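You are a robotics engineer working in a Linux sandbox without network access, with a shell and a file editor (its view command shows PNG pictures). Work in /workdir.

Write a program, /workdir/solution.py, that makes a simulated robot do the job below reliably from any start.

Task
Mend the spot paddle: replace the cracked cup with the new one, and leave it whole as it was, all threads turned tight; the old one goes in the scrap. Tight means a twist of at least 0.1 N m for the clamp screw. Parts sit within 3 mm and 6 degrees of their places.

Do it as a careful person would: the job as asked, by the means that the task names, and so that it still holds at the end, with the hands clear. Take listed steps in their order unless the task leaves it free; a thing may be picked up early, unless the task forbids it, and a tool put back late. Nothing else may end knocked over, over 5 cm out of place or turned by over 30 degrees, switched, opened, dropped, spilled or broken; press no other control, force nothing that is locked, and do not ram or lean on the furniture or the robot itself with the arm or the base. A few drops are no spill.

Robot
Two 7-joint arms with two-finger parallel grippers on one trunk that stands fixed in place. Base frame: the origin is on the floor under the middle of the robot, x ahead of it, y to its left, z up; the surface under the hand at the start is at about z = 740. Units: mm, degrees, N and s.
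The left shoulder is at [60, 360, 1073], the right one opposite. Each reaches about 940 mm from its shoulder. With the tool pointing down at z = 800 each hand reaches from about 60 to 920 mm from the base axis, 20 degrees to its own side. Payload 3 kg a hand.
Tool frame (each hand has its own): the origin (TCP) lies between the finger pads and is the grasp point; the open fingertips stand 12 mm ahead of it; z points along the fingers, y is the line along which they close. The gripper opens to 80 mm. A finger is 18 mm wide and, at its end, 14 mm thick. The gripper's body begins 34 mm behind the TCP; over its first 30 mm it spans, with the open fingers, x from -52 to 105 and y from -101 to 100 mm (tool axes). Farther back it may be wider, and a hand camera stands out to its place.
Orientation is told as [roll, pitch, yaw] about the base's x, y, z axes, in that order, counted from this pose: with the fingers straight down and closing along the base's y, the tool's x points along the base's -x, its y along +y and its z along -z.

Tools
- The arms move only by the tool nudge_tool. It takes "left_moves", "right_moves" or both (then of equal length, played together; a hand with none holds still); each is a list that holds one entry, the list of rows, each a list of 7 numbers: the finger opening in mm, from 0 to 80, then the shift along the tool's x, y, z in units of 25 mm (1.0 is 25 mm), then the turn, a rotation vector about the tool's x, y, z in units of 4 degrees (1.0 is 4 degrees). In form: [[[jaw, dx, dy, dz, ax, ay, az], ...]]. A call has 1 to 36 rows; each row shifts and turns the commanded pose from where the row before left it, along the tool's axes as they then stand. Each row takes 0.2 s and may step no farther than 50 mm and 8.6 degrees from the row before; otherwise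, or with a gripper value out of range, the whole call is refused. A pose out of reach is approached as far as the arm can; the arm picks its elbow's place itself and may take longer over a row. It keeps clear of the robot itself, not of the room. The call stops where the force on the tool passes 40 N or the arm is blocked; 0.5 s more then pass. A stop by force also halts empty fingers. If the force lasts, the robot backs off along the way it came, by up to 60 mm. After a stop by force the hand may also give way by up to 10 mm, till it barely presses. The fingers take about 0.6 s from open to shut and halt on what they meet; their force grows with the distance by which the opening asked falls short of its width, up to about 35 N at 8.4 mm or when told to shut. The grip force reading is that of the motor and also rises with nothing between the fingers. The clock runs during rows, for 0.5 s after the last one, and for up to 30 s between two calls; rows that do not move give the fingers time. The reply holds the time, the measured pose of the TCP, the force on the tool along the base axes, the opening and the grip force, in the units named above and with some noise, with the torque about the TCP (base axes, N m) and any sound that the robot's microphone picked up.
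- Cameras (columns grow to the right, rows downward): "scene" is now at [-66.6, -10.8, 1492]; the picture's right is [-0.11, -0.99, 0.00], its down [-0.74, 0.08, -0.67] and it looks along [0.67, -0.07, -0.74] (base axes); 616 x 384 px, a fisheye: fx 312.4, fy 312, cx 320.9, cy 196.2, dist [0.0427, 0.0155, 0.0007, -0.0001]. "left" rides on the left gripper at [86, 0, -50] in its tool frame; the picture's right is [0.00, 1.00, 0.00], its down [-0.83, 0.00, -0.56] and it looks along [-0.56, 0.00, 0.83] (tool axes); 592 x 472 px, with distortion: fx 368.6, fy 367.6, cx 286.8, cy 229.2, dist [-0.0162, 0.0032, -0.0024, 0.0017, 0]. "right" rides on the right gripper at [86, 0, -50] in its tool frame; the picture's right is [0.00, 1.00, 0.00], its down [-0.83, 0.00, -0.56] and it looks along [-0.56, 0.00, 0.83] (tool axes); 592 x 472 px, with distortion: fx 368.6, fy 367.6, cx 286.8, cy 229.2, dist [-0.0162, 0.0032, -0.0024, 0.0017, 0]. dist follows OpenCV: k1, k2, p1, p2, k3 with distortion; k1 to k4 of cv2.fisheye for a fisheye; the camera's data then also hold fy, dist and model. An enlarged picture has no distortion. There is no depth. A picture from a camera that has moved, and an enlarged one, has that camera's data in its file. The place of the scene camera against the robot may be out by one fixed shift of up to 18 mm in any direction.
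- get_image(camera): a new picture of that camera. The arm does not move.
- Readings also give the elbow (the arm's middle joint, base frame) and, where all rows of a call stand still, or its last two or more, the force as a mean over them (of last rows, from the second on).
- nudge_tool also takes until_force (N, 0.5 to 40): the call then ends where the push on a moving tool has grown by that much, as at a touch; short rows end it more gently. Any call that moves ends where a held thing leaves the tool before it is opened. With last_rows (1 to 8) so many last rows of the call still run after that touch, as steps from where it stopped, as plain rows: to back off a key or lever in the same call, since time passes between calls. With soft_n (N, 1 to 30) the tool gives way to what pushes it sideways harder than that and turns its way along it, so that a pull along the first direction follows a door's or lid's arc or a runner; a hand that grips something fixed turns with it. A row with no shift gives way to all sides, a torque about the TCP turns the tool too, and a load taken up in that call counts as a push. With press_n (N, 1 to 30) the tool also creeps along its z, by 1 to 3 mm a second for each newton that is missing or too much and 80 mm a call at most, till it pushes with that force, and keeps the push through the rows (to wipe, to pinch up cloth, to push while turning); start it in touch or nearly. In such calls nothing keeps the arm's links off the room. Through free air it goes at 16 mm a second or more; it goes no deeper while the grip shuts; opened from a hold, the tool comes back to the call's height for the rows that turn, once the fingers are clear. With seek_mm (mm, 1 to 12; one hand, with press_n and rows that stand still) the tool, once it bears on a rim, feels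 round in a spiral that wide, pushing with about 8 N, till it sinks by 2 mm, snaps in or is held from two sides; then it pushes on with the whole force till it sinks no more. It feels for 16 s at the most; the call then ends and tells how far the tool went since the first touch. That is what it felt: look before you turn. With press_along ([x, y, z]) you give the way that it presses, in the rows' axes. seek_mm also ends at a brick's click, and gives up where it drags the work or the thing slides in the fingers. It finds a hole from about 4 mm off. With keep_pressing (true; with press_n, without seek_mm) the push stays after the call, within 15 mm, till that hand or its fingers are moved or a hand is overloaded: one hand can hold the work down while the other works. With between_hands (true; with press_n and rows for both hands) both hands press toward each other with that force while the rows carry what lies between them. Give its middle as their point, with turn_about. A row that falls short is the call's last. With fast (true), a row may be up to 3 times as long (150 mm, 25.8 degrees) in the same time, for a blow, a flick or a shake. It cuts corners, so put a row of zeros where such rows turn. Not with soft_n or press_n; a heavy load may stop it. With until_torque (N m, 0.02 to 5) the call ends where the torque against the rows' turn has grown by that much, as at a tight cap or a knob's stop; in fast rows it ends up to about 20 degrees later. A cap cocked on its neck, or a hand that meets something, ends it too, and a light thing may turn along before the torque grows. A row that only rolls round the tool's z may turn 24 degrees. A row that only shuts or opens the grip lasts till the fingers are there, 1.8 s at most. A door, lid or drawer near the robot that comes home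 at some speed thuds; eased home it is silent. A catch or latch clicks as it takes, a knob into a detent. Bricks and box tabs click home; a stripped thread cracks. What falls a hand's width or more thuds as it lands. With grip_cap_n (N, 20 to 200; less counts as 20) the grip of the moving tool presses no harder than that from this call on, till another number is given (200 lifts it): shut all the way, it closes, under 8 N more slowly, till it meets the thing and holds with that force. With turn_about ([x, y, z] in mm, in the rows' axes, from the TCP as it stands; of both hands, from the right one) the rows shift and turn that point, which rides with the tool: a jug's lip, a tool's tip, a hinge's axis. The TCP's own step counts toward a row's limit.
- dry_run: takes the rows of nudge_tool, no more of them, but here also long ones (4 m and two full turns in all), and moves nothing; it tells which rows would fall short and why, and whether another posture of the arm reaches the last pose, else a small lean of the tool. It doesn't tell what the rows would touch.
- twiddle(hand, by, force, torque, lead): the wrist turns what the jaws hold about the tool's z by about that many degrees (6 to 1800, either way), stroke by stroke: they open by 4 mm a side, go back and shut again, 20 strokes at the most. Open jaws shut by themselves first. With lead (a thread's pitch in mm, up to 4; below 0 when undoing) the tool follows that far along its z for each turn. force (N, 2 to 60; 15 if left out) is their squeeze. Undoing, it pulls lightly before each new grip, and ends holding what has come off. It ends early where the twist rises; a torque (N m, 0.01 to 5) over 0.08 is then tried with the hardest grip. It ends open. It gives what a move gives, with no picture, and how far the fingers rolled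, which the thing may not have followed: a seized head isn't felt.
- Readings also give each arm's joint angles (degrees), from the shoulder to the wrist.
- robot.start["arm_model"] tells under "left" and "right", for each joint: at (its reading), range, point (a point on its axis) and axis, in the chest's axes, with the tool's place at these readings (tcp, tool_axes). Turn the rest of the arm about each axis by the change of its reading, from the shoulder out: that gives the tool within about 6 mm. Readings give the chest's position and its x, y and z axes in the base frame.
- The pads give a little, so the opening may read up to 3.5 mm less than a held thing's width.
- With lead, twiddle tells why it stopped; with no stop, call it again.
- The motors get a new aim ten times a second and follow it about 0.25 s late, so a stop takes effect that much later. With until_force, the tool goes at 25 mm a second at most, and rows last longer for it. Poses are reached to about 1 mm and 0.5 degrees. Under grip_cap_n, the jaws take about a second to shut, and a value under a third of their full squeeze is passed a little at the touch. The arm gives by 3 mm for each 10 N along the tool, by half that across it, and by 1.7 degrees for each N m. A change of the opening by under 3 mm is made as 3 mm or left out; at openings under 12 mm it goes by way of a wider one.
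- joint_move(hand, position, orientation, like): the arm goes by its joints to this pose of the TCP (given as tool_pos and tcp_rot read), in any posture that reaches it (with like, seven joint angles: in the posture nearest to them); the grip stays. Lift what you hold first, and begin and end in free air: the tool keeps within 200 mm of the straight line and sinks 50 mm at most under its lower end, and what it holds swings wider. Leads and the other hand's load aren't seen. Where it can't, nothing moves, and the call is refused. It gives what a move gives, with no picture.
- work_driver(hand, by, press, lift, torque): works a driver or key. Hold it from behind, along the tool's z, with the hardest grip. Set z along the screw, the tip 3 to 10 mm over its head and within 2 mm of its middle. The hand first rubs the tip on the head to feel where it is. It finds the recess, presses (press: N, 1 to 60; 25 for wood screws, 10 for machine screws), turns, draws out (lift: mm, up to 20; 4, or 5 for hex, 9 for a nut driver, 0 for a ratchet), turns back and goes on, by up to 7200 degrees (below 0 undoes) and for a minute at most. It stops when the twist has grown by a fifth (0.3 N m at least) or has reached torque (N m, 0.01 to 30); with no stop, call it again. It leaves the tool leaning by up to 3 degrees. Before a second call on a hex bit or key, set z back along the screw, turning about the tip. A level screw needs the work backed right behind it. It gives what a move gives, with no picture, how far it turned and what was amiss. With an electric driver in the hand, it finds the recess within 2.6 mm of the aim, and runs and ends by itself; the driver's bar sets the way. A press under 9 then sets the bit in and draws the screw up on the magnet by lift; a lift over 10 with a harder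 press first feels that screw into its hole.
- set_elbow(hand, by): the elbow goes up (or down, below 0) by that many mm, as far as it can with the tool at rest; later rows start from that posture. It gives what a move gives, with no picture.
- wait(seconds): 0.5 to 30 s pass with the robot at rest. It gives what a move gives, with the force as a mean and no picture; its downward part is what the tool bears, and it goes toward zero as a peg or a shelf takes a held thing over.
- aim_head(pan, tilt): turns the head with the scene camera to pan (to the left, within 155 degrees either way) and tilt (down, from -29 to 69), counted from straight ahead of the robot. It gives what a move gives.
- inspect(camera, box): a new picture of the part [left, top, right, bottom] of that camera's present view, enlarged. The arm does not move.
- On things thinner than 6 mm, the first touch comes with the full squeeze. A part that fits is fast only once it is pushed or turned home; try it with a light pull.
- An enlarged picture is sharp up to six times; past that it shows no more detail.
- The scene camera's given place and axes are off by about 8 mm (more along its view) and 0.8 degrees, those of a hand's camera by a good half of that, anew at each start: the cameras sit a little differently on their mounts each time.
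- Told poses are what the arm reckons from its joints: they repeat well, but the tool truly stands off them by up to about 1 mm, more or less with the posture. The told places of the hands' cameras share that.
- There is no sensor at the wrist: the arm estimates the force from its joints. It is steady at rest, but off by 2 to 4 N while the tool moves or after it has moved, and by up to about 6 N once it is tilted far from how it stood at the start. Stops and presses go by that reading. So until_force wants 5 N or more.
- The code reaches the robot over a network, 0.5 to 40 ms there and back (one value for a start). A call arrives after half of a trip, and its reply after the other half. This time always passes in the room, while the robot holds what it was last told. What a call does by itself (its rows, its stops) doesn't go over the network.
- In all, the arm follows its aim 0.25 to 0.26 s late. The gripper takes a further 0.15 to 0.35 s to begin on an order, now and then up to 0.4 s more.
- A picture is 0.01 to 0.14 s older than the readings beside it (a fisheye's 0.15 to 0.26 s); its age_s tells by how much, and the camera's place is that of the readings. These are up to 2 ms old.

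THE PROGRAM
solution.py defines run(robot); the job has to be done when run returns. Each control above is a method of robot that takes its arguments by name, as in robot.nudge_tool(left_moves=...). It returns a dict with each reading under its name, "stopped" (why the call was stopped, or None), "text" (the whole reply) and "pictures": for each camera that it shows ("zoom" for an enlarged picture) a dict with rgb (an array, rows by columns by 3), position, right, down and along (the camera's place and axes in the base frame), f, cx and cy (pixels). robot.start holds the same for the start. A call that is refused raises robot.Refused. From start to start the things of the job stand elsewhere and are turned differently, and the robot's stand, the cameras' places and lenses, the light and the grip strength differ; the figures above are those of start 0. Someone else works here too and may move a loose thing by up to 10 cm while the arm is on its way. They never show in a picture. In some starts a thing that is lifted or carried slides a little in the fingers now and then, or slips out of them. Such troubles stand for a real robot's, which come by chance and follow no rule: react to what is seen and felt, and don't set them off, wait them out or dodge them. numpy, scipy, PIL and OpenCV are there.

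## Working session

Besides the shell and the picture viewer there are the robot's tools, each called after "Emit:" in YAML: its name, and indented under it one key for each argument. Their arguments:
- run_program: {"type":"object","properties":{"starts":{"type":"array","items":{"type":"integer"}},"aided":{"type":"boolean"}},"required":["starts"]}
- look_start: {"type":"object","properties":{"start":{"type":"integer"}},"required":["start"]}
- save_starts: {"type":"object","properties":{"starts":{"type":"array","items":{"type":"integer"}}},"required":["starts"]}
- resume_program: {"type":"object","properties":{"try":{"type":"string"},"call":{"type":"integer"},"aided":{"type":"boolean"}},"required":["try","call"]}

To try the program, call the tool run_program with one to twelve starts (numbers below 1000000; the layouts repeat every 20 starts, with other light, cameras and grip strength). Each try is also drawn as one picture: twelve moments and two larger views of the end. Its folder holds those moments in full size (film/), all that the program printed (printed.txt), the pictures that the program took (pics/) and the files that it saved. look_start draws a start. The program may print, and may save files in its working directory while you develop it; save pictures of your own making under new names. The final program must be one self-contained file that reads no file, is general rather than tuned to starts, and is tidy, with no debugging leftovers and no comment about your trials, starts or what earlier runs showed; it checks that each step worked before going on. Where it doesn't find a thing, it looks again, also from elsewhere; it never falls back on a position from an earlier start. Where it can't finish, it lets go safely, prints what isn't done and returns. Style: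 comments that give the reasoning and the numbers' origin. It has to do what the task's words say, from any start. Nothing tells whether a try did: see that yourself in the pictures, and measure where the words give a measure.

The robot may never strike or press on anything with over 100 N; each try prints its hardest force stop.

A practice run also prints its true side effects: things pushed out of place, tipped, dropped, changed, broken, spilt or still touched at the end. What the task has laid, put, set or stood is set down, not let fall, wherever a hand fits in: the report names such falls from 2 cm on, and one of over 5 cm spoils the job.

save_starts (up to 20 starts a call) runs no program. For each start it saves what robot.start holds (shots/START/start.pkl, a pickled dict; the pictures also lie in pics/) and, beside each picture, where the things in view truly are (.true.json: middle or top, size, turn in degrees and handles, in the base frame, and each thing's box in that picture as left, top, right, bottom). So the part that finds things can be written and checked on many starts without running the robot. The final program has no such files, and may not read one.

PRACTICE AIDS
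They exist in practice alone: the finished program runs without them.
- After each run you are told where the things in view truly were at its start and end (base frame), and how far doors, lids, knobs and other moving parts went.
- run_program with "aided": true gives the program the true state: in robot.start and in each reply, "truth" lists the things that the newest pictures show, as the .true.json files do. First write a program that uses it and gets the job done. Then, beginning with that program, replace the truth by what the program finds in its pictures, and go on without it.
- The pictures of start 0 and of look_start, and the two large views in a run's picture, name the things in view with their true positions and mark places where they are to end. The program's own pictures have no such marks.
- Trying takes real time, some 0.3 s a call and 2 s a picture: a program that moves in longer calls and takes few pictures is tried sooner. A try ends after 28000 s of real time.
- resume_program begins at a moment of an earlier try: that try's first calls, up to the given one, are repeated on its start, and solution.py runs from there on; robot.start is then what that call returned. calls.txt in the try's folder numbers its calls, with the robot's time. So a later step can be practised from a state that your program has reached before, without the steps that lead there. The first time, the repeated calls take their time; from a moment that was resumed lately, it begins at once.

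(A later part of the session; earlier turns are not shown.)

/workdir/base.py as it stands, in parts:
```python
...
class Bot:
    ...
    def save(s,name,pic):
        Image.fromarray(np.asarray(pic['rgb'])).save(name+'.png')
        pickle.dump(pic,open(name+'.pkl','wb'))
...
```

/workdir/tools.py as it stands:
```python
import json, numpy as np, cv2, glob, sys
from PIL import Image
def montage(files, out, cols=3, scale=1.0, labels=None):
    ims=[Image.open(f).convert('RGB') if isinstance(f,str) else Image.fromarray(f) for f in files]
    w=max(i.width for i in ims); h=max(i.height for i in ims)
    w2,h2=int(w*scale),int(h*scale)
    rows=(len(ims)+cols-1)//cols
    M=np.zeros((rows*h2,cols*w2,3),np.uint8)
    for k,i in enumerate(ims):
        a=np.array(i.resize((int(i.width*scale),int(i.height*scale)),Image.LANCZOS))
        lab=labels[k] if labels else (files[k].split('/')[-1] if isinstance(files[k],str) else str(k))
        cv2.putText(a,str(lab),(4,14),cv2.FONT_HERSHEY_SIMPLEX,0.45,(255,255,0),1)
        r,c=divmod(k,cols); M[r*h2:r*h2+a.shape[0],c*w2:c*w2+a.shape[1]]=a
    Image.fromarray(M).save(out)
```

Emit:
run_program:
  starts: [140,141,142,143,144,145,146,147,148,152,153,158]
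  aided: true

```text
start 140: the program ran to its end; ended at 631 s after 355 calls; force stops 0; side effects: none; picture: runs/031_start140/film.png
truly, at the start (base frame, mm): new cup middle [595.0, 250.0, 765.0], turned -90.0 degrees; clamp bar middle [455.0, 50.0, 801.0], turned -90.0 degrees; screw cover middle [455.0, 50.0, 813.0], turned -90.0 degrees; cracked cup middle [414.0, 50.0, 783.0], turned -90.0 degrees; scrap top [575.0, -90.0, 752.0], turned -90.0 degrees; red scrap tray middle [575.0, -90.0, 760.0], turned -90.0 degrees; cross screwdriver middle [435.0, -208.0, 763.0], turned 0.0 degrees; spot paddle leaflet middle [786.0, 60.0, 873.0], turned -86.0 degrees; spot paddle board middle [485.0, 50.0, 756.0], turned -90.0 degrees; paddle carrier middle [427.0, 50.0, 780.0], turned -90.0 degrees
truly, at the end (base frame, mm): new cup middle [415.0, 50.0, 783.0], turned -91.0 degrees; rubber pad strip middle [329.0, 47.0, 775.0], turned 3.0 degrees; clamp bar middle [419.0, 240.0, 760.0], turned -90.0 degrees; clamp screw middle [416.0, -85.0, 763.0], turned 135.0 degrees; clamp screw middle [415.0, -130.0, 763.0], turned 135.0 degrees; screw cover middle [362.0, 240.0, 762.0], turned -90.0 degrees; cracked cup middle [575.0, -90.0, 769.0], turned 90.0 degrees; scrap top [575.0, -90.0, 752.0], turned -90.0 degrees; cross screwdriver middle [435.0, -208.0, 763.0], turned 0.0 degrees; red scrap tray middle [575.0, -90.0, 760.0], turned -90.0 degrees
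[583s #342] Trying again: the pad strip did not go into its place.
[594s #348] Giving up: there is no free place for the pad strip. Not done: fit the pad strip; fit the clamp bar; do up the left screw; do up the right screw; press the cover on.
cpu 33

start 141: the program ran to its end; ended at 930 s after 435 calls; force stops 0; side effects: none; picture: runs/031_start141/film.png
truly, at the start (base frame, mm): new cup middle [629.0, -31.0, 765.0], turned 11.0 degrees; rubber pad strip middle [505.0, -50.0, 794.0], turned -90.0 degrees; clamp bar middle [505.0, -50.0, 801.0], turned -90.0 degrees; screw cover middle [505.0, -50.0, 813.0], turned -90.0 degrees; cracked cup middle [464.0, -50.0, 783.0], turned -90.0 degrees; scrap top [625.0, -190.0, 752.0], turned -90.0 degrees; cross screwdriver middle [485.0, -308.0, 763.0], turned 0.0 degrees; red scrap tray middle [625.0, -190.0, 760.0], turned -90.0 degrees; paddle carrier middle [477.0, -50.0, 780.0], turned -90.0 degrees; spot paddle board middle [535.0, -50.0, 756.0], turned -90.0 degrees; spot paddle leaflet middle [836.0, -3.0, 873.0], turned -94.0 degrees
truly, at the end (base frame, mm): new cup middle [463.0, -51.0, 783.0], turned -89.0 degrees; rubber pad strip middle [504.0, -50.0, 794.0], turned -90.0 degrees; clamp bar middle [504.0, -50.0, 801.0], turned -90.0 degrees; clamp screw middle [503.0, -14.0, 796.0], turned 152.0 degrees; clamp screw middle [465.0, -231.0, 763.0], turned 138.0 degrees; screw cover middle [413.0, 140.0, 762.0], turned -90.0 degrees; cracked cup middle [625.0, -190.0, 769.0], turned 90.0 degrees; scrap top [625.0, -190.0, 752.0], turned -90.0 degrees; cross screwdriver middle [485.0, -308.0, 763.0], turned 0.0 degrees; red scrap tray middle [625.0, -190.0, 760.0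], turned -90.0 degrees
[923s #432] Giving up: the left screw did not get tight. Not done: do up the left screw; do up the right screw; press the cover on.
cpu 17

start 142: the program ran to its end; ended at 1072 s after 526 calls; force stops 0; side effects: none; picture: runs/031_start142/film.png
truly, at the start (base frame, mm): new cup middle [695.0, 250.0, 765.0], turned -90.0 degrees; clamp bar middle [555.0, 50.0, 801.0], turned -90.0 degrees; screw cover middle [555.0, 50.0, 813.0], turned -90.0 degrees; cracked cup middle [514.0, 50.0, 783.0], turned -90.0 degrees; scrap top [675.0, -90.0, 752.0], turned -90.0 degrees; cross screwdriver middle [535.0, -208.0, 763.0], turned 0.0 degrees; red scrap tray middle [675.0, -90.0, 760.0], turned -90.0 degrees; paddle carrier middle [527.0, 50.0, 780.0], turned -90.0 degrees; spot paddle leaflet middle [881.0, 18.0, 873.0], turned -87.0 degrees; spot paddle board middle [585.0, 50.0, 756.0], turned -90.0 degrees
truly, at the end (base frame, mm): new cup middle [508.0, 45.0, 783.0], turned -87.0 degrees; rubber pad strip middle [549.0, 47.0, 794.0], turned -87.0 degrees; clamp bar middle [549.0, 47.0, 801.0], turned -86.0 degrees; clamp screw middle [547.0, 83.0, 796.0], turned 158.0 degrees; clamp screw middle [515.0, -129.0, 763.0], turned 139.0 degrees; cracked cup middle [674.0, -91.0, 769.0], turned 180.0 degrees; scrap top [675.0, -90.0, 752.0], turned -90.0 degrees; cross screwdriver middle [535.0, -208.0, 763.0], turned 0.0 degrees
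[467s #235] Trying again: the hand did not get the new cup to its place.
[1066s #523] Giving up: the left screw did not get tight. Not done: do up the left screw; do up the right screw; press the cover on.
cpu 29

start 143: the program ran to its end; ended at 948 s after 708 calls; force stops 0; side effects: none; picture: runs/031_start143/film.png
truly, at the start (base frame, mm): new cup middle [523.0, 139.0, 765.0], turned -83.0 degrees; clamp bar middle [405.0, 0.0, 801.0], turned -90.0 degrees; screw cover middle [405.0, 0.0, 813.0], turned -90.0 degrees; cracked cup middle [364.0, 0.0, 783.0], turned -90.0 degrees; scrap top [525.0, -140.0, 752.0], turned -90.0 degrees; spot paddle leaflet middle [745.0, -25.0, 873.0], turned -85.0 degrees; red scrap tray middle [525.0, -140.0, 760.0], turned -90.0 degrees; cross screwdriver middle [385.0, -258.0, 763.0], turned 0.0 degrees; spot paddle board middle [435.0, 0.0, 756.0], turned -90.0 degrees; paddle carrier middle [377.0, 0.0, 780.0], turned -90.0 degrees
truly, at the end (base frame, mm): new cup middle [513.0, -287.0, 765.0], turned -55.0 degrees; clamp screw middle [364.0, -135.0, 763.0], turned 143.0 degrees; clamp screw middle [365.0, -180.0, 763.0], turned 132.0 degrees; screw cover middle [312.0, 189.0, 762.0], turned -90.0 degrees; cracked cup middle [526.0, -140.0, 769.0], turned -180.0 degrees; scrap top [525.0, -140.0, 752.0], turned -90.0 degrees; cross screwdriver middle [385.0, -258.0, 763.0], turned 0.0 degrees; red scrap tray middle [525.0, -140.0, 760.0], turned -90.0 degrees; spot paddle board middle [435.0, 0.0, 756.0], turned -90.0 degrees; paddle carrier middle [376.0, 0.0, 780.0], turned -90.0 degrees; spot paddle leaflet middle [745.0, -25.0, 873.0], turned -85.0 degrees; grey sorting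 bin middle [900.0, -395.0, 767.0], turned -90.0 degrees
[546s #301] Trying again: the hand did not get the new cup to its place.
[590s #339] Trying again: the hand did not get the new cup to its place.
[767s #494] Trying again: the hand did not get the new cup to its place.
[812s #532] Trying again: the hand did not get the new cup to its place.
[918s #697] Giving up: the carrier was not found. Not done: fit the new cup; fit the pad strip; fit the clamp bar; do up the left screw; do up the right screw; press the cover on.
cpu 53

start 144: the program ran to its end; ended at 1015 s after 479 calls; force stops 0; side effects: none; picture: runs/031_start144/film.png
truly, at the start (base frame, mm): new cup middle [669.0, 193.0, 765.0], turned -109.0 degrees; rubber pad strip middle [505.0, -100.0, 794.0], turned -90.0 degrees; clamp bar middle [505.0, -100.0, 801.0], turned -90.0 degrees; screw cover middle [505.0, -100.0, 813.0], turned -90.0 degrees; cracked cup middle [464.0, -100.0, 783.0], turned -90.0 degrees; scrap top [625.0, -240.0, 752.0], turned -90.0 degrees; cross screwdriver middle [485.0, -358.0, 763.0], turned 0.0 degrees; red scrap tray middle [625.0, -240.0, 760.0], turned -90.0 degrees; paddle carrier middle [477.0, -100.0, 780.0], turned -90.0 degrees; spot paddle board middle [535.0, -100.0, 756.0], turned -90.0 degrees
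truly, at the end (base frame, mm): new cup middle [463.0, -100.0, 783.0], turned -89.0 degrees; rubber pad strip middle [503.0, -100.0, 794.0], turned -89.0 degrees; clamp bar middle [503.0, -99.0, 801.0], turned -90.0 degrees; clamp screw middle [503.0, -64.0, 796.0], turned 116.0 degrees; clamp screw middle [466.0, -281.0, 763.0], turned 129.0 degrees; screw cover middle [412.0, 90.0, 762.0], turned -90.0 degrees; cracked cup middle [625.0, -240.0, 769.0], turned -180.0 degrees; scrap top [625.0, -240.0, 752.0], turned -90.0 degrees; cross screwdriver middle [485.0, -358.0, 763.0], turned 0.0 degrees; red scrap tray middle [625.0, -240.0, 760.0], turned -90.0 degrees; sponge middle [690.0, 670.0, 820.0]; paddle carrier middle [475.0, -100.0, 780.0], turned -90.0 degrees; spot paddle board middle [535.0, -100.0, 756.0], turned -90.0 degrees
[1010s #476] Giving up: the left screw did not get tight. Not done: do up the left screw; do up the right screw; press the cover on.
cpu 22

start 145: the program ran to its end; ended at 1066 s after 500 calls; force stops 1, the hardest at 41 N; side effects: none; picture: runs/031_start145/film.png
truly, at the start (base frame, mm): new cup middle [485.0, 229.0, 765.0], turned -173.0 degrees; clamp bar middle [405.0, -50.0, 801.0], turned -90.0 degrees; screw cover middle [405.0, -50.0, 813.0], turned -90.0 degrees; cracked cup middle [364.0, -50.0, 783.0], turned -90.0 degrees; scrap top [525.0, -190.0, 752.0], turned -90.0 degrees; spot paddle leaflet middle [726.0, 7.0, 873.0], turned -92.0 degrees; spot paddle board middle [435.0, -50.0, 756.0], turned -90.0 degrees; paddle carrier middle [377.0, -50.0, 780.0], turned -90.0 degrees; red scrap tray middle [525.0, -190.0, 760.0], turned -90.0 degrees; cross screwdriver middle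 [385.0, -308.0, 763.0], turned 0.0 degrees
truly, at the end (base frame, mm): new cup middle [364.0, -49.0, 783.0], turned -90.0 degrees; rubber pad strip middle [404.0, -49.0, 794.0], turned -90.0 degrees; clamp bar middle [404.0, -49.0, 801.0], turned -90.0 degrees; clamp screw middle [404.0, -13.0, 796.0], turned 174.0 degrees; clamp screw middle [365.0, -230.0, 763.0], turned 136.0 degrees; screw cover middle [313.0, 141.0, 762.0], turned -90.0 degrees; cracked cup middle [526.0, -189.0, 769.0], turned 0.0 degrees; scrap top [525.0, -190.0, 752.0], turned -90.0 degrees; cross screwdriver middle [385.0, -308.0, 763.0], turned 0.0 degrees; red scrap tray middle [525.0, -190.0, 760.0], turned -90.0 degrees
truly, parts that move: disinfectant spray trigger turns from 0 (shut) to 22 (open) degrees: -0 at the start, -0 to -0 on the way, -0 at the end
[1060s #497] Giving up: the left screw did not get tight. Not done: do up the left screw; do up the right screw; press the cover on.
cpu 27

start 146: the program ran to its end; ended at 924 s after 435 calls; force stops 0; side effects: none; picture: runs/031_start146/film.png
truly, at the start (base frame, mm): new cup middle [597.0, 69.0, 765.0], turned -128.0 degrees; clamp bar middle [455.0, -50.0, 801.0], turned -90.0 degrees; screw cover middle [455.0, -50.0, 813.0], turned -90.0 degrees; cracked cup middle [414.0, -50.0, 783.0], turned -90.0 degrees; scrap top [575.0, -190.0, 752.0], turned -90.0 degrees; red scrap tray middle [575.0, -190.0, 760.0], turned -90.0 degrees; cross screwdriver middle [435.0, -308.0, 763.0], turned 0.0 degrees; spot paddle leaflet middle [797.0, -92.0, 873.0], turned -86.0 degrees; paddle carrier middle [427.0, -50.0, 780.0], turned -90.0 degrees; spot paddle board middle [485.0, -50.0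, 756.0], turned -90.0 degrees; yellow sorting bin middle [950.0, 345.0, 767.0], turned -90.0 degrees
truly, at the end (base frame, mm): new cup middle [413.0, -52.0, 783.0], turned -89.0 degrees; rubber pad strip middle [453.0, -51.0, 794.0], turned -89.0 degrees; clamp bar middle [453.0, -50.0, 801.0], turned -89.0 degrees; clamp screw middle [453.0, -15.0, 796.0], turned 165.0 degrees; clamp screw middle [415.0, -230.0, 763.0], turned 136.0 degrees; screw cover middle [361.0, 139.0, 762.0], turned -90.0 degrees; cracked cup middle [575.0, -191.0, 769.0], turned -90.0 degrees; scrap top [575.0, -190.0, 752.0], turned -90.0 degrees; cross screwdriver middle [435.0, -308.0, 763.0], turned 0.0 degrees; red scrap tray middle [575.0, -190.0, 760.0], turned -90.0 degrees; sponge middle [640.0, 720.0, 820.0]
truly, parts that move: disinfectant spray trigger turns from 0 (shut) to 22 (open) degrees: -0 at the start, -0 to -0 on the way, -0 at the end
[919s #432] Giving up: the left screw did not get tight. Not done: do up the left screw; do up the right screw; press the cover on.
cpu 17

start 147: the program ran to its end; ended at 824 s after 470 calls; force stops 0; side effects: none; picture: runs/031_start147/film.png
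truly, at the start (base frame, mm): new cup middle [591.0, 112.0, 765.0], turned 88.0 degrees; rubber pad strip middle [455.0, 0.0, 794.0], turned -90.0 degrees; clamp bar middle [455.0, 0.0, 801.0], turned -90.0 degrees; screw cover middle [455.0, 0.0, 813.0], turned -90.0 degrees; cracked cup middle [414.0, 0.0, 783.0], turned -90.0 degrees; scrap top [575.0, -140.0, 752.0], turned -90.0 degrees; paddle carrier middle [427.0, 0.0, 780.0], turned -90.0 degrees; red scrap tray middle [575.0, -140.0, 760.0], turned -90.0 degrees; spot paddle board middle [485.0, 0.0, 756.0], turned -90.0 degrees; cross screwdriver middle [435.0, -258.0, 763.0], turned 0.0 degrees; spot paddle leaflet middle [824.0, -36.0, 873.0], turned -87.0 degrees
truly, at the end (base frame, mm): new cup middle [554.0, 129.0, 765.0], turned -90.0 degrees; rubber pad strip middle [477.0, 190.0, 758.0], turned -90.0 degrees; clamp bar middle [420.0, 190.0, 760.0], turned -89.0 degrees; clamp screw middle [415.0, -135.0, 763.0], turned 133.0 degrees; clamp screw middle [415.0, -180.0, 763.0], turned 137.0 degrees; screw cover middle [363.0, 190.0, 762.0], turned -90.0 degrees; cracked cup middle [574.0, -140.0, 769.0], turned 90.0 degrees; scrap top [575.0, -140.0, 752.0], turned -90.0 degrees; cross screwdriver middle [435.0, -258.0, 763.0], turned 0.0 degrees; red scrap tray middle [575.0, -140.0, 760.0], turned -90.0 degrees; sponge middle [640.0, 770.0, 820.0]
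[438s #217] Trying again: the hand did not get the new cup to its place.
[479s #244] Trying again: the hand did not get the new cup to its place.
[519s #271] Trying again: the hand did not get the new cup to its place.
[559s #298] Trying again: the hand did not get the new cup to its place.
[600s #325] Trying again: the hand did not get the new cup to its place.
[641s #352] Trying again: the hand did not get the new cup to its place.
[682s #379] Trying again: the hand did not get the new cup to its place.
[722s #406] Trying again: the hand did not get the new cup to its place.
[762s #433] Trying again: the hand did not get the new cup to its place.
[803s #460] Trying again: the hand did not get the new cup to its place.
[803s #460] Giving up: the new cup could not be put in its place. Not done: fit the new cup; fit the pad strip; fit the clamp bar; do up the left screw; do up the right screw; press the cover on.
cpu 24

start 148: the program ran to its end; ended at 621 s after 342 calls; force stops 0; side effects: none; picture: runs/031_start148/film.png
truly, at the start (base frame, mm): new cup middle [647.0, 48.0, 765.0], turned -126.0 degrees; rubber pad strip middle [505.0, -100.0, 794.0], turned -90.0 degrees; clamp bar middle [505.0, -100.0, 801.0], turned -90.0 degrees; screw cover middle [505.0, -100.0, 813.0], turned -90.0 degrees; cracked cup middle [464.0, -100.0, 783.0], turned -90.0 degrees; scrap top [625.0, -240.0, 752.0], turned -90.0 degrees; cross screwdriver middle [485.0, -358.0, 763.0], turned 0.0 degrees; red scrap tray middle [625.0, -240.0, 760.0], turned -90.0 degrees; paddle carrier middle [477.0, -100.0, 780.0], turned -90.0 degrees; spot paddle board middle [535.0, -100.0, 756.0], turned -90.0 degrees; spot paddle leaflet middle [836.0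, -73.0, 873.0], turned -90.0 degrees
truly, at the end (base frame, mm): new cup middle [466.0, -99.0, 783.0], turned -90.0 degrees; rubber pad strip middle [584.0, -86.0, 755.0], turned 173.0 degrees; clamp bar middle [470.0, 90.0, 760.0], turned -90.0 degrees; clamp screw middle [465.0, -235.0, 763.0], turned 132.0 degrees; clamp screw middle [466.0, -279.0, 763.0], turned 127.0 degrees; screw cover middle [413.0, 90.0, 762.0], turned -90.0 degrees; cracked cup middle [626.0, -240.0, 769.0], turned -90.0 degrees; scrap top [625.0, -240.0, 752.0], turned -90.0 degrees; cross screwdriver middle [485.0, -358.0, 763.0], turned 0.0 degrees; red scrap tray middle [625.0, -240.0, 760.0], turned -90.0 degrees; sponge middle [690.0, 670.0, 820.0]; paddle carrier middle [478.0, -100.0, 780.0], turned -90.0 degrees; spot paddle board middle [535.0, -100.0, 756.0], turned -90.0 degrees
truly, parts that move: disinfectant spray trigger turns from 0 (shut) to 22 (open) degrees: -0 at the start, -0 to -0 on the way, -0 at the end
[571s #329] Trying again: the pad strip did not go into its place.
[581s #335] Giving up: there is no free place for the pad strip. Not done: fit the pad strip; fit the clamp bar; do up the left screw; do up the right screw; press the cover on.
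cpu 29

start 152: the program ran to its end; ended at 925 s after 438 calls; force stops 1, the hardest at 68 N; side effects: none; picture: runs/031_start152/film.png
truly, at the start (base frame, mm): new cup middle [535.0, 118.0, 765.0], turned -173.0 degrees; clamp bar middle [405.0, 0.0, 801.0], turned -90.0 degrees; screw cover middle [405.0, 0.0, 813.0], turned -90.0 degrees; cracked cup middle [364.0, 0.0, 783.0], turned -90.0 degrees; scrap top [525.0, -140.0, 752.0], turned -90.0 degrees; spot paddle leaflet middle [760.0, -50.0, 873.0], turned -87.0 degrees; red scrap tray middle [525.0, -140.0, 760.0], turned -90.0 degrees; cross screwdriver middle [385.0, -258.0, 763.0], turned 0.0 degrees; spot paddle board middle [435.0, 0.0, 756.0], turned -90.0 degrees; paddle carrier middle [377.0, 0.0, 780.0], turned -90.0 degrees; grey sorting bin middle [900.0, -395.0, 767.0], turned -90.0 degrees
truly, at the end (base frame, mm): new cup middle [363.0, 0.0, 783.0], turned -90.0 degrees; rubber pad strip middle [404.0, 0.0, 794.0], turned -90.0 degrees; clamp bar middle [404.0, 0.0, 801.0], turned -90.0 degrees; clamp screw middle [404.0, 35.0, 796.0], turned 158.0 degrees; clamp screw middle [365.0, -180.0, 763.0], turned 137.0 degrees; screw cover middle [315.0, 191.0, 762.0], turned -90.0 degrees; cracked cup middle [525.0, -140.0, 769.0], turned -180.0 degrees; scrap top [525.0, -140.0, 752.0], turned -90.0 degrees; cross screwdriver middle [385.0, -258.0, 763.0], turned 0.0 degrees; red scrap tray middle [525.0, -140.0, 760.0], turned -90.0 degrees
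[918s #435] Giving up: the left screw did not get tight. Not done: do up the left screw; do up the right screw; press the cover on.
cpu 18

start 153: the program ran to its end; ended at 937 s after 435 calls; force stops 0; side effects: none; picture: runs/031_start153/film.png
truly, at the start (base frame, mm): new cup middle [587.0, 167.0, 765.0], turned -164.0 degrees; rubber pad strip middle [455.0, -50.0, 794.0], turned -90.0 degrees; clamp bar middle [455.0, -50.0, 801.0], turned -90.0 degrees; screw cover middle [455.0, -50.0, 813.0], turned -90.0 degrees; cracked cup middle [414.0, -50.0, 783.0], turned -90.0 degrees; scrap top [575.0, -190.0, 752.0], turned -90.0 degrees; cross screwdriver middle [435.0, -308.0, 763.0], turned 0.0 degrees; red scrap tray middle [575.0, -190.0, 760.0], turned -90.0 degrees; paddle carrier middle [427.0, -50.0, 780.0], turned -90.0 degrees; spot paddle board middle [485.0, -50.0, 756.0], turned -90.0 degrees; spot paddle leaflet middle [810.0, -92.0, 873.0], turned -89.0 degrees
truly, at the end (base frame, mm): new cup middle [409.0, -54.0, 783.0], turned -89.0 degrees; rubber pad strip middle [450.0, -53.0, 794.0], turned -88.0 degrees; clamp bar middle [450.0, -53.0, 801.0], turned -89.0 degrees; clamp screw middle [449.0, -17.0, 796.0], turned 146.0 degrees; clamp screw middle [415.0, -230.0, 763.0], turned 144.0 degrees; screw cover middle [363.0, 140.0, 762.0], turned -90.0 degrees; cracked cup middle [576.0, -190.0, 769.0], turned -90.0 degrees; scrap top [575.0, -190.0, 752.0], turned -90.0 degrees; cross screwdriver middle [435.0, -308.0, 763.0], turned 0.0 degrees; red scrap tray middle [575.0, -190.0, 760.0], turned -90.0 degrees; sponge middle [640.0, 720.0, 820.0]
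truly, parts that move: disinfectant spray trigger turns from 0 (shut) to 22 (open) degrees: -0 at the start, -0 to -0 on the way, -0 at the end
[931s #432] Giving up: the left screw did not get tight. Not done: do up the left screw; do up the right screw; press the cover on.
cpu 17

start 158: the program ran to its end; ended at 613 s after 319 calls; force stops 1, the hardest at 44 N; side effects: none; picture: runs/031_start158/film.png
truly, at the start (base frame, mm): new cup middle [535.0, 109.0, 765.0], turned 159.0 degrees; rubber pad strip middle [405.0, 50.0, 794.0], turned -90.0 degrees; clamp bar middle [405.0, 50.0, 801.0], turned -90.0 degrees; screw cover middle [405.0, 50.0, 813.0], turned -90.0 degrees; cracked cup middle [364.0, 50.0, 783.0], turned -90.0 degrees; scrap top [525.0, -90.0, 752.0], turned -90.0 degrees; cross screwdriver middle [385.0, -208.0, 763.0], turned 0.0 degrees; red scrap tray middle [525.0, -90.0, 760.0], turned -90.0 degrees; spot paddle leaflet middle [728.0, 102.0, 873.0], turned -92.0 degrees; paddle carrier middle [377.0, 50.0, 780.0], turned -90.0 degrees; spot paddle board middle [435.0, 50.0, 756.0], turned -90.0 degrees
truly, at the end (base frame, mm): new cup middle [504.0, 180.0, 765.0], turned -90.0 degrees; rubber pad strip middle [427.0, 239.0, 758.0], turned -90.0 degrees; clamp bar middle [370.0, 238.0, 760.0], turned -90.0 degrees; clamp screw middle [365.0, -86.0, 763.0], turned 131.0 degrees; clamp screw middle [365.0, -129.0, 763.0], turned 142.0 degrees; screw cover middle [314.0, 239.0, 762.0], turned -90.0 degrees; cracked cup middle [525.0, -90.0, 769.0], turned -90.0 degrees; scrap top [525.0, -90.0, 752.0], turned -90.0 degrees; cross screwdriver middle [385.0, -208.0, 763.0], turned 0.0 degrees
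[590s #309] Giving up: the carrier was not found. Not done: fit the new cup; fit the pad strip; fit the clamp bar; do up the left screw; do up the right screw; press the cover on.
cpu 24
```

```bash
cd /workdir && for s in 141 142 144 145 146 152 153; do echo == $s; grep -h "PROUD" runs/031_start$s/log.txt | tr '\n' ' '; echo; grep -B1 "TWIDDLE" runs/031_start$s/log.txt | grep -v "^--" | paste - - | awk '{printf "%s ", $2} END{print ""}';  grep "TWIDDLE" runs/031_start$s/log.txt | cut -c9-120 | sed 's/, ([-0-9., ]*)\]/]/' | tr '\n' ';' | cut -c1-520; echo; done
```

```text
== 141
PROUD -0.6 grip 33.6 
633.3 656.9 690.1 714.0 747.6 771.8 805.5 829.5 863.0 886.7 920.7 
the twist at the wrist rose to the torque asked for 1.0 2 [(-14.0, 156.0)];the twist at the wrist rose to the torque asked for 2.0 2 [(-14.0, 156.0)];the twist at the wrist rose to the torque asked for 2.0 2 [(-14.0, 155.0)];the twist at the wrist rose to the torque asked for 2.0 2 [(-14.0, 155.0)];the twist at the wrist rose to the torque asked for 1.0 2 [(-14.0, 154.0)];the twist at the wrist rose to the torque asked for 2.0 2 [(-14.0, 154.0)];the twist at the wrist rose to the torque asked for 2.0 2 [(-14.0, 153

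== 142
PROUD -0.2 grip 35.6 
777.2 800.8 833.9 858.0 891.3 915.2 948.9 972.3 1005.8 1029.4 1063.0 
the twist at the wrist rose to the torque asked for 1.0 2 [(86.0, 161.0)];the twist at the wrist rose to the torque asked for 1.0 2 [(86.0, 161.0)];the twist at the wrist rose to the torque asked for 1.0 2 [(85.0, 160.0)];the twist at the wrist rose to the torque asked for 2.0 2 [(85.0, 160.0)];the twist at the wrist rose to the torque asked for 2.0 2 [(85.0, 159.0)];the twist at the wrist rose to the torque asked for 2.0 2 [(85.0, 159.0)];the twist at the wrist rose to the torque asked for 2.0 2 [(84.0, 159.0)];th

== 144
PROUD -0.7 grip 29.5 
689.7 715.5 754.2 779.9 817.7 842.5 878.5 903.1 941.0 968.1 1007.5 
the twist at the wrist rose to the torque asked for 13.0 2 [(-64.0, 120.0)];the twist at the wrist rose to the torque asked for 37.0 2 [(-64.0, 120.0)];the twist at the wrist rose to the torque asked for 58.0 2 [(-64.0, 119.0)];the twist at the wrist rose to the torque asked for 13.0 2 [(-64.0, 119.0)];the twist at the wrist rose to the torque asked for 58.0 2 [(-64.0, 118.0)];the twist at the wrist rose to the torque asked for 13.0 2 [(-64.0, 118.0)];the twist at the wrist rose to the torque asked for 37.0 2 [(-64

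== 145
PROUD -0.4 grip 36.8 
763.4 786.8 821.5 845.0 879.1 904.7 939.6 964.2 998.5 1022.9 1058.1 
the twist at the wrist rose to the torque asked for 18.0 2 [(-13.0, 178.0)];the twist at the wrist rose to the torque asked for 2.0 2 [(-13.0, 177.0)];the twist at the wrist rose to the torque asked for 22.0 2 [(-13.0, 176.0)];the twist at the wrist rose to the torque asked for 2.0 2 [(-13.0, 176.0)];the twist at the wrist rose to the torque asked for 22.0 2 [(-13.0, 176.0)];the twist at the wrist rose to the torque asked for 22.0 2 [(-13.0, 176.0)];the twist at the wrist rose to the torque asked for 22.0 2 [(-13.0

== 146
PROUD -0.2 grip 35.6 
634.0 657.2 691.2 714.4 744.6 769.6 805.3 828.9 862.2 885.9 916.3 
the twist at the wrist rose to the torque asked for 2.0 2 [(-14.0, 168.0)];the twist at the wrist rose to the torque asked for 2.0 2 [(-14.0, 168.0)];the twist at the wrist rose to the torque asked for 2.0 2 [(-14.0, 168.0)];the twist at the wrist rose to the torque asked for 2.0 2 [(-14.0, 168.0)];None 70.0 2 [(-14.0, 167.0)];the twist at the wrist rose to the torque asked for 1.0 2 [(-14.0, 167.0)];the twist at the wrist rose to the torque asked for 31.0 2 [(-14.0, 166.0)];the twist at the wrist rose to the torqu

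== 152
PROUD 0.2 grip 37.7 
633.4 658.6 689.0 713.4 747.1 770.5 803.5 827.1 857.5 882.4 915.7 
None 70.0 2 [(36.0, 162.0)];the twist at the wrist rose to the torque asked for 2.0 2 [(36.0, 162.0)];None 70.0 2 [(36.0, 161.0)];the twist at the wrist rose to the torque asked for 0.0 2 [(36.0, 161.0)];the twist at the wrist rose to the torque asked for 2.0 2 [(36.0, 161.0)];the twist at the wrist rose to the torque asked for 2.0 2 [(36.0, 161.0)];the twist at the wrist rose to the torque asked for 2.0 2 [(36.0, 160.0)];the twist at the wrist rose to the torque asked for 0.0 2 [(35.0, 160.0)];None 70.0 2 [(35.0, 

== 153
PROUD -0.3 grip 44.6 
637.4 661.2 695.8 719.8 753.8 778.5 812.1 836.2 870.1 894.3 928.7 
the twist at the wrist rose to the torque asked for 8.0 2 [(-16.0, 147.0)];the twist at the wrist rose to the torque asked for 2.0 2 [(-16.0, 147.0)];the twist at the wrist rose to the torque asked for 2.0 2 [(-16.0, 147.0)];the twist at the wrist rose to the torque asked for 2.0 2 [(-16.0, 147.0)];the twist at the wrist rose to the torque asked for 2.0 2 [(-16.0, 147.0)];the twist at the wrist rose to the torque asked for 2.0 2 [(-16.0, 147.0)];the twist at the wrist rose to the torque asked for 2.0 2 [(-17.0, 147
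```

```bash
cd /workdir && for s in 140 148; do echo == $s; awk '/bring left pad strip carrier/,0' runs/031_start$s/log.txt | cut -c1-165 | head -32; done
```

```text
== 140
> bring left pad strip carrier [ 0.  0. 44.  0.  0.  0.]
  223 450.5 l [476.2, 194.7, 813.4] [-0.2, 0.1, -90.0] F[1.2, -0.1, -0.5] gap 28.2 j7 -46.8  
FIT v38 pad strip True 0.96 1.00 at [476.6 240.4 756.1  -0.1  -0.   -0. ] moved [-0.2  0.3  0.1 -0.  -0.   0.1] ERR [-0.5  0.4  0.6] yaw -0.0 tilt 0/0
> pick left pad strip [  0.  -46.   12.9 127.3 127.3   0. ]
  225 451.9 l [476.4, 193.7, 784.9] [-0.2, 0.1, -90.1] F[0.9, -2.0, 0.3] gap 28.2 j7 -41.8  
  226 454.5 l [476.4, 194.4, 770.7] [-0.2, 0.1, -90.0] F[0.9, -0.6, 0.6] gap 28.2 j7 -39.6  
  227 455.4 l [476.4, 194.4, 769.1] [-0.2, 0.1, -90.0] F[1.9, 0.4, 1.5] gap 28.2 j7 -39.4  
  228 456.5 l [476.5, 194.3, 768.7] [-0.2, -0.4, -90.0] F[0.1, -0.8, -1.5] gap 21.3 j7 -39.8  
  229 457.5 l [476.4, 194.0, 777.3] [-0.2, -0.4, -90.0] F[0.4, -2.5, -0.5] gap 21.3 j7 -41.1  
  230 458.4 l [476.7, 194.2, 786.3] [-0.2, -0.4, -90.0] F[-0.6, -2.4, 0.7] gap 21.3 j7 -42.5  
  231 459.3 l [476.6, 194.1, 795.9] [-0.2, -0.4, -90.0] F[0.3, 0.3, 1.7] gap 21.3 j7 -44.1  
  232 460.3 l [476.8, 194.1, 804.5] [-0.2, -0.4, -90.1] F[0.6, 1.5, 0.5] gap 21.3 j7 -45.7  
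> put left carrier [ 0.  0. 44.  0.  0.  0.]
  233 463.2 l [455.2, 3.3, 839.8] [-0.1, 0.0, -90.0] F[-1.3, -0.8, 2.2] gap 21.3 j7 -26.8  
HELD v39 pad strip [0.9, 0.91, 0.91] [ 0.1 -0.1  0.2  0.  -0.5 -0.3] ERR [-0.5  0.3 -0.2] yaw -0.3 tilt 0/0
FIT v40 carrier True 0.58 0.70 at [451.6  49.9 748.    0.   -0.    0.1] moved [-3.5  0.5 -0.3  0.  -0.  -0.1] ERR [-3.4 -0.2 -0.4] yaw 0.1 tilt 0/0
  236 464.8 l [452.2, 3.4, 830.1] [-0.1, -0.5, -89.6] F[1.8, -0.9, 1.1] gap 21.3 j7 -25.5  
  237 465.7 l [451.8, 3.9, 827.0] [-0.1, -0.5, -89.6] F[0.8, 0.4, 0.7] gap 21.3 j7 -25.2  
  238 469.2 l [451.8, 4.3, 812.0] [0.1, 0.0, -89.5] F[1.5, -1.3, 0.0] gap 21.3 j7 -23.3 row 15 (left hand): F changed by as much as was asked; the commanded p 
  239 470.5 l [451.8, 3.9, 811.9] [0.1, -0.4, -89.5] F[0.3, 1.3, 1.3] gap 21.3 j7 -23.4 row 4 (left hand): F changed by as much as was asked; the commanded po 
  240 472.3 l [452.1, 4.1, 836.0] [0.2, -0.5, -89.5] F[0.9, -2.0, 0.4] gap 21.3 j7 -25.9  
  241 473.4 l [451.3, 3.8, 839.2] [-0.4, -0.5, -89.5] F[-0.9, -0.5, 0.1] gap 21.3 j7 -26.8  
HELD v41 pad strip [0.82, 0.83, 0.82] [  2.8   0.    1.5   0.1 -20.2   0.5] ERR [-0.1  0.3 -0.3] yaw -0.5 tilt 20/20
FIT v42 carrier True 0.84 0.73 at [455.   49.7 748.    0.   -0.    0. ] moved [ 3.4 -0.2 -0.  -0.  -0.  -0. ] ERR [-0.  -0.4 -0.5] yaw 0.0 tilt 0/0
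  244 475.4 l [454.3, 6.2, 838.5] [-0.3, -20.5, -90.1] F[1.3, -0.9, -1.0] gap 21.3 j7 -40.0  
HELD v43 pad strip [0.85, 0.85, 0.85] [-0.  -0.  -0.1 -0.  -0.1  0. ] ERR [-0.6  0.3 -0.3] yaw -0.0 tilt 0/1
FIT v44 carrier True 0.90 0.86 at [455.1  49.9 748.   -0.   -0.   -0. ] moved [ 0.1  0.2 -0.  -0.   0.  -0. ] ERR [ 0.1 -0.1 -0.5] yaw -0.0 tilt 0/0
  247 476.9 l [455.0, 7.3, 828.6] [-0.2, -20.5, -90.1] F[0.8, -0.7, -0.5] gap 21.3 j7 -39.7  
  248 477.9 l [455.4, 6.7, 825.0] [-0.3, -20.5, -90.1] F[0.7, 0.6, -1.8] gap 21.3 j7 -39.5  
  249 481.4 l [455.1, 6.9, 806.7] [-0.2, -20.5, -90.1] F[0.0, -0.6, 4.8] gap 21.3 j7 -38.8  
  250 483.1 l [455.0, 6.9, 827.7] [-0.2, -20.5, -90.1] F[0.7, -1.4, -2.2] gap 21.3 j7 -39.7  
  251 484.5 l [455.0, 7.1, 838.4] [-0.2, -20.5, -90.1] F[1.4, -0.6, -1.3] gap 21.3 j7 -40.2  
== 148
> bring left pad strip carrier [ 0.  0. 44.  0.  0.  0.]
  209 430.2 l [527.2, 43.9, 813.2] [0.0, -0.1, -90.3] F[-0.1, -0.1, 0.0] gap 28.4 j7 -34.3  
FIT v34 pad strip True 0.96 1.00 at [526.7  90.  756.   -0.    0.   -0.3] moved [-0.1  0.2  0.   0.   0.  -0. ] ERR [-0.3 -0.   0.5] yaw -0.3 tilt 0/0
> pick left pad strip [  0.  -46.   12.9 127.3 127.3   0. ]
  211 431.6 l [526.4, 43.5, 785.1] [0.0, -0.1, -90.3] F[-0.8, -0.1, 0.4] gap 28.4 j7 -32.3  
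  212 434.2 l [526.5, 43.8, 771.0] [0.0, -0.1, -90.3] F[-0.8, -0.4, -0.3] gap 28.4 j7 -31.5  
  213 435.1 l [526.6, 43.6, 768.3] [0.0, -0.1, -90.3] F[-1.0, 0.2, 1.1] gap 28.4 j7 -31.3  
  214 436.2 l [526.7, 43.6, 768.3] [0.0, -0.1, -90.3] F[-0.9, 0.2, 1.1] gap 21.2 j7 -31.3  
  215 437.2 l [526.9, 43.9, 777.3] [0.0, -0.1, -90.3] F[0.6, 0.1, 0.8] gap 21.2 j7 -31.9  
  216 438.1 l [526.3, 43.6, 787.0] [-0.1, -0.1, -90.3] F[0.2, -0.4, 0.3] gap 21.2 j7 -32.6  
  217 439.0 l [526.7, 43.9, 795.9] [0.0, -0.1, -90.3] F[0.2, -0.4, -0.1] gap 21.2 j7 -33.2  
  218 440.0 l [526.4, 43.8, 804.1] [-0.1, -0.1, -90.3] F[-0.6, 0.2, -0.3] gap 21.2 j7 -33.7  
> put left carrier [ 0.  0. 44.  0.  0.  0.]
  219 442.9 l [504.4, -146.5, 838.6] [0.0, -0.1, -90.3] F[1.6, -0.2, 1.1] gap 21.2 j7 -23.0  
HELD v35 pad strip [0.94, 0.94, 0.94] [ 0.4  0.1 -0.3 -0.  -0.2 -0.1] ERR [-0.4 -0.5 -0.4] yaw -0.4 tilt 0/0
FIT v36 carrier True 0.60 0.93 at [ 505.1 -103.3  747.9   -0.     0.1   -0.6] moved [-0.2 -3.1 -0.4 -0.1  0.  -0.2] ERR [ 0.1 -3.  -0.6] yaw -0.6 tilt 0/0
  222 444.5 l [504.9, -148.8, 829.7] [0.0, -0.1, -90.3] F[0.7, -1.2, 1.5] gap 21.2 j7 -22.7  
  223 445.4 l [504.9, -149.3, 826.8] [-0.1, -0.1, -90.8] F[-0.5, -1.3, 1.6] gap 21.2 j7 -23.2  
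  224 449.0 l [505.1, -149.1, 813.1] [0.0, -0.2, -90.6] F[0.5, -1.1, 1.3] gap 21.5 j7 -22.7 row 15 (left hand): F changed by as much as was asked; the commanded p 
  225 450.7 l [504.4, -149.8, 809.9] [0.2, 0.3, -90.6] F[0.0, 1.7, 11.0] gap 21.5 j7 -22.3  
  226 452.4 l [503.8, -149.2, 828.7] [0.0, -0.1, -90.6] F[0.4, -0.3, -0.7] gap 21.5 j7 -23.0  
  227 453.8 l [504.3, -149.4, 839.1] [0.0, -0.1, -90.6] F[0.2, -0.9, -1.0] gap 21.5 j7 -23.4  
HELD v37 pad strip [0.13, 0.88, 0.83] [  2.9   0.    1.5   0.  -21.1   0.2] ERR [-0.5 -0.2 -0.3] yaw -0.5 tilt 21/21
FIT v38 carrier True 0.85 0.80 at [ 505.2 -100.3  748.    -0.    -0.1   -0.5] moved [ 0.1  3.   0.1  0.  -0.1  0.1] ERR [ 0.2 -0.1 -0.5] yaw -0.5 tilt 0/0
  230 455.7 l [505.3, -143.5, 838.3] [-0.1, -21.4, -90.5] F[1.2, -0.3, -0.2] gap 21.5 j7 -30.7  
HELD v39 pad strip [0.81, 0.81, 0.81] [-0.1  0.  -0.1  0.  -0.1 -0. ] ERR [-0.6 -0.5 -0.3] yaw -0.4 tilt 0/0
FIT v40 carrier True 0.82 1.00 at [ 504.4 -100.4  748.    -0.    -0.    -0.5] moved [-0.8 -0.1  0.   0.   0.  -0.1] ERR [-0.7 -0.1 -0.4] yaw -0.5 tilt 0/0
  233 457.3 l [504.3, -143.2, 828.0] [-0.1, -21.4, -90.5] F[1.0, -0.6, 2.1] gap 21.5 j7 -30.4  
  234 458.2 l [503.9, -143.2, 825.3] [-0.1, -21.4, -90.5] F[1.8, -0.4, 2.4] gap 21.5 j7 -30.3  
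  235 461.8 l [504.4, -143.5, 806.8] [0.1, -21.4, -90.7] F[2.4, 0.3, 4.6] gap 21.5 j7 -30.2  
  236 463.5 l [503.7, -144.0, 828.3] [-0.1, -21.4, -90.5] F[1.0, 1.0, -0.6] gap 21.5 j7 -30.4  
  237 464.8 l [504.2, -143.6, 838.4] [-0.1, -21.4, -90.5] F[2.8, 0.8, -0.1] gap 21.2 j7 -30.7  
```

```bash
cd /workdir && for s in 147 142 143 158; do echo == $s; awk '/bring left new cup carrier/,0' runs/031_start$s/log.txt | cut -c1-165 | grep -v "^FIT.*True" | head -24 | awk 'NR<4 || NR>9'; done
```

```text
== 147
> bring left new cup carrier [ 0.  0. 41.  0.  0.  0.]
  188 389.5 r [449.6, -430.4, 1019.6] [0.0, 0.1, -0.2] F[-1.7, 0.6, 1.1] gap 80.0 j7 -27.7  
  189 392.8 l [605.7, 110.2, 821.5] [0.0, -0.2, -2.3] F[1.3, -0.5, 1.1] gap 80.0 j7 -6.0  
  196 401.1 l [605.7, 110.6, 793.9] [0.0, -0.1, -2.3] F[2.0, -1.1, -2.4] gap 72.0 j7 -7.8  
  197 402.1 l [605.6, 111.2, 803.8] [0.0, -0.1, -2.3] F[0.6, -0.1, -4.0] gap 72.0 j7 -7.4  
  198 403.0 l [605.6, 110.9, 811.6] [0.1, -0.2, -2.3] F[1.2, 0.0, -2.9] gap 72.0 j7 -7.0  
> put left carrier [ 0.  0. 41.  0.  0.  0.]
  199 409.3 l [399.7, 0.4, 833.2] [0.0, -0.2, 179.6] F[0.7, 0.1, 0.3] gap 72.0 j7 -153.2  
HELD v30 new cup [0.76, 0.76, 0.76] [ 0.2 -0.2 -0.2  0.  -0.2  0.1] ERR [-0.7 -0.8 -0.7] yaw -0.3 tilt 0/0
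FIT v31 carrier False 0.49 1.00 at [454.3  -2.1 747.9  -0.    0.   -0.5] moved [ 0.3 -1.5 -0.2 -0.1 -0.2 -0.1] ERR [ 0.3 -0.8 -0.5] yaw -0.5 tilt 0/0
> find left carrier
  202 411.9 l [483.3, 5.0, 934.0] [0.0, -0.1, -174.6] F[-0.1, -0.7, -1.6] gap 72.0 j7 -147.3  
  204 415.0 l [425.4, 58.2, 933.9] [0.1, -0.3, -89.9] F[1.6, -1.2, -0.7] gap 72.0 j7 -49.9  
  206 418.2 l [367.7, 4.4, 933.6] [-0.3, -0.1, -4.9] F[0.9, -0.1, -1.7] gap 72.0 j7 46.0  
SEEK v32 carrier (array([397.4,  -0.9, 748.7,   2.2,  -0.5, 179.5]), [0.71, 0.67], 'ERR [ 0.2 -0.3 -0.4] yaw -0.5 tilt 1/0') 0.9
  208 420.9 l [418.9, -0.7, 871.4] [-0.3, 0.0, -4.4] F[-0.8, -0.8, 0.3] gap 72.0 j7 20.8  
  210 424.0 l [426.4, 5.9, 871.7] [0.0, -0.1, -89.8] F[-0.1, -0.4, 0.0] gap 72.0 j7 -58.7  
  212 427.2 l [433.9, -0.5, 871.3] [0.0, 0.1, -174.5] F[-0.6, -0.1, 1.9] gap 72.0 j7 -144.3  
== 142
> bring left new cup carrier [ 0.  0. 41.  0.  0.  0.]
  200 411.5 r [449.7, -429.4, 1019.6] [-0.1, -0.3, 0.1] F[0.1, 0.8, 0.7] gap 80.2 j7 20.4  
  201 417.2 l [680.2, 250.4, 821.1] [-0.3, 0.0, -179.7] F[0.6, -0.5, 0.8] gap 79.8 j7 -134.4  
  208 425.6 l [680.1, 250.5, 795.1] [-0.3, 0.0, -179.7] F[-0.4, 0.4, -1.2] gap 71.4 j7 -134.0  
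  209 427.3 l [680.6, 249.9, 804.2] [-0.3, 0.0, -179.7] F[0.1, -1.4, -0.3] gap 71.4 j7 -134.3  
  210 428.2 l [681.1, 249.6, 813.4] [-0.3, 0.0, -179.7] F[0.4, -1.7, -0.7] gap 71.4 j7 -134.2  
> put left carrier [ 0.  0. 41.  0.  0.  0.]
  211 432.4 l [500.9, 49.7, 833.3] [0.2, 0.0, -179.1] F[0.4, -0.8, -1.0] gap 71.4 j7 -103.6  
HELD v31 new cup [0.83, 0.83, 0.83] [ 0.  -0.1 -0.4  0.2 -0.2 -0.2] ERR [ 0.  -0.3  0.4] yaw -0.3 tilt 0/1
FIT v32 carrier False 0.48 0.73 at [556.   51.9 748.    0.    0.    0.8] moved [ 2.3  1.2 -0.3  0.  -0.   0.1] ERR [ 1.   1.5 -0.5] yaw 0.8 tilt 0/0
> find left carrier
  214 435.1 l [590.1, 70.9, 937.4] [0.1, 0.2, -163.7] F[-0.6, 0.2, -1.6] gap 71.4 j7 -103.1  
  216 438.3 l [511.3, 115.1, 937.6] [-0.3, -0.1, -78.8] F[-0.7, -0.7, -1.8] gap 71.4 j7 -28.0  
  218 442.2 l [459.4, 41.3, 937.4] [0.0, 0.4, 6.3] F[0.4, -0.8, -0.7] gap 71.4 j7 55.2  
SEEK v33 carrier (array([ 315.7, -109.8,  739.1,   -0.4,    0. , -170.6]), [0.1, 0.96], 'ERR [-183.6 -155.3   -9.5] yaw 9.4 tilt 0/0') 0.9
  220 444.7 l [519.5, 38.2, 936.8] [-0.1, 0.2, 9.5] F[-0.5, -0.9, -1.0] gap 71.4 j7 60.8  
  222 447.9 l [566.8, 114.2, 937.2] [0.0, 0.0, -75.1] F[0.6, -1.0, -1.6] gap 71.4 j7 -23.7  
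  224 451.1 l [647.0, 74.7, 936.9] [0.2, 0.1, -160.1] F[-1.5, -0.5, -1.6] gap 71.4 j7 -104.1  
== 143
> bring left new cup carrier [ 0.  0. 41.  0.  0.  0.]
  188 390.6 r [450.2, -429.9, 1019.6] [0.0, -0.2, 0.1] F[0.7, 1.6, 0.6] gap 80.0 j7 -23.1  
  189 396.1 l [507.5, 137.9, 821.1] [-0.2, 0.0, -172.5] F[-0.3, -0.2, 0.0] gap 80.0 j7 -104.1  
  196 404.6 l [508.7, 137.7, 794.8] [-0.2, 0.0, -172.9] F[-0.8, 0.1, -0.8] gap 71.2 j7 -102.9  
  197 405.5 l [508.2, 137.5, 804.3] [-0.2, 0.0, -172.9] F[0.0, 0.1, -0.3] gap 71.2 j7 -103.6  
  198 406.4 l [508.3, 137.6, 812.8] [-0.2, 0.0, -172.9] F[-0.7, 0.1, -1.5] gap 71.2 j7 -104.3  
> put left carrier [ 0.  0. 41.  0.  0.  0.]
  199 409.9 l [348.7, 0.4, 833.2] [0.3, 0.3, 179.4] F[-0.3, -0.1, -0.6] gap 71.2 j7 -86.2  
HELD v30 new cup [0.78, 0.78, 0.78] [ 0.2  0.2 -0.2  0.2 -0.3  0.3] ERR [-0.1  0.4  0.3] yaw 0.7 tilt 1/1
FIT v31 carrier False 0.40 0.94 at [405.9   1.1 748.    0.    0.    0.4] moved [ 1.1  1.9  0.2  0.1 -0.   1. ] ERR [ 1.9  0.9 -0.5] yaw 0.4 tilt 0/0
> find left carrier
  202 412.8 l [447.2, 0.1, 937.3] [0.0, 0.0, -178.8] F[-0.3, 0.7, -0.3] gap 71.2 j7 -102.0  
  204 415.9 l [382.4, 69.5, 936.9] [0.1, 0.1, -94.0] F[-0.8, 0.0, -0.5] gap 71.2 j7 -27.8  
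  206 419.1 l [306.9, 11.7, 936.9] [0.2, 0.0, -8.9] F[-0.9, 0.3, -0.7] gap 71.2 j7 58.1  
SEEK v32 carrier (array([ 157.6,   67.6,  740. ,    0.7,    0.8, -179.6]), [0.67, 0.82], 'ERR [-190.6   67.5   -8.2] yaw 0.4 tilt 1/0') 0.8
  208 422.4 l [168.0, 78.5, 866.8] [0.2, 0.1, -26.9] F[-0.6, 0.0, -0.7] gap 71.2 j7 64.6  
  210 425.5 l [194.1, 85.1, 866.9] [-0.1, 0.1, -111.6] F[0.5, 0.4, -0.1] gap 71.2 j7 -15.3  
  212 428.7 l [203.9, 61.0, 867.2] [-0.2, 0.0, 163.4] F[-0.5, -0.3, -0.5] gap 71.2 j7 -91.1  
== 158
> bring left new cup carrier [ 0.  0. 41.  0.  0.  0.]
  190 397.8 r [450.0, -430.5, 1020.6] [0.0, -0.2, 0.0] F[1.6, 2.5, -3.8] gap 79.9 j7 20.1  
  191 400.7 l [548.2, 141.5, 821.2] [0.1, 0.2, 69.3] F[1.4, -0.9, -0.8] gap 79.9 j7 50.8  
  198 409.1 l [546.9, 141.9, 794.2] [-0.1, -0.2, 69.3] F[1.7, -1.2, -0.6] gap 71.6 j7 49.6  
  199 410.1 l [547.3, 141.5, 802.7] [-0.1, -0.2, 69.3] F[1.1, -0.3, -1.0] gap 71.6 j7 50.1  
  200 411.0 l [546.9, 141.6, 812.2] [-0.1, -0.2, 69.3] F[1.1, -0.6, -2.1] gap 71.6 j7 50.5  
> put left carrier [ 0.  0. 41.  0.  0.  0.]
  201 418.9 l [330.3, 49.4, 832.4] [0.1, -0.3, 179.9] F[0.5, -1.4, 0.3] gap 71.6 j7 -150.2  
  202 419.9 l [330.4, 49.5, 832.5] [0.1, -0.3, 179.9] F[0.4, -1.4, 0.4] gap 71.6 j7 -150.2  
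HELD v30 new cup [0.8, 0.81, 0.81] [ 0.1  0.3 -0.   0.2  0.  -0.1] ERR [-0.6  1.6 -1.3] yaw -0.2 tilt 0/0
FIT v31 carrier False 0.04 0.20 at [405.4  49.2 748.    0.    0.    0.1] moved [-0.   0.1  0.2  0.  -0.1  0. ] ERR [ 0.4 -0.8 -0.4] yaw 0.1 tilt 0/0
> find left carrier
  205 422.7 l [433.1, 56.0, 933.3] [0.0, 0.0, -174.4] F[0.3, -1.5, -0.8] gap 71.6 j7 -138.3  
  207 425.8 l [375.6, 105.0, 933.6] [-0.1, -0.1, -89.6] F[0.7, -1.0, -0.4] gap 71.6 j7 -36.3  
  209 429.0 l [321.5, 52.1, 933.9] [-0.3, 0.1, -4.5] F[1.3, -1.0, -0.9] gap 71.6 j7 55.7  
SEEK v32 carrier (array([147.9, 126.8, 740.1,   0.1,  -1.2, 175.5]), [0.85, 0.75], 'ERR [-201.1   74.2   -8.4] yaw -4.5 tilt 1/0') 0.8
  211 431.8 l [195.3, 113.1, 873.6] [-0.1, 0.1, -20.6] F[2.0, -1.5, -0.2] gap 71.6 j7 74.5  
  212 433.4 l [195.1, 113.6, 913.2] [0.0, 0.1, -20.5] F[0.7, -0.5, -2.1] gap 71.6 j7 72.9  
```

```bash
cd /workdir && cat ov.py | head -20; python - <<'E'
from PIL import Image
import glob
fs=[glob.glob(f'runs/031_start{s}/v{n:03d}_*.jpg')[0] for s,n in ((147,31),(142,32),(143,31),(158,31),(140,40),(148,36))]
ims=[Image.open(f) for f in fs]; w,h=ims[0].size
m=Image.new('RGB',(3*w,2*h))
for i,im in enumerate(ims): m.paste(im,((i%3)*w,(i//3)*h))
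m.save('tmp/m.png')
E
```

```text
import sys,glob,numpy as np
from PIL import Image
from tools import montage
# ov.py run cols scale n n n   (or run:n)
run=sys.argv[1]; fs=[]
for a in sys.argv[4:]:
    r,n=(a.split(':') if ':' in a else (run,a)); fs.append(glob.glob(f'runs/{r.replace("_","_start")}/v{int(n):03d}_*.jpg')[0])
montage([np.array(Image.open(f)) for f in fs],'tmp/m.png',int(sys.argv[2]),float(sys.argv[3]),[f[5:].replace('start','') for f in fs])
```

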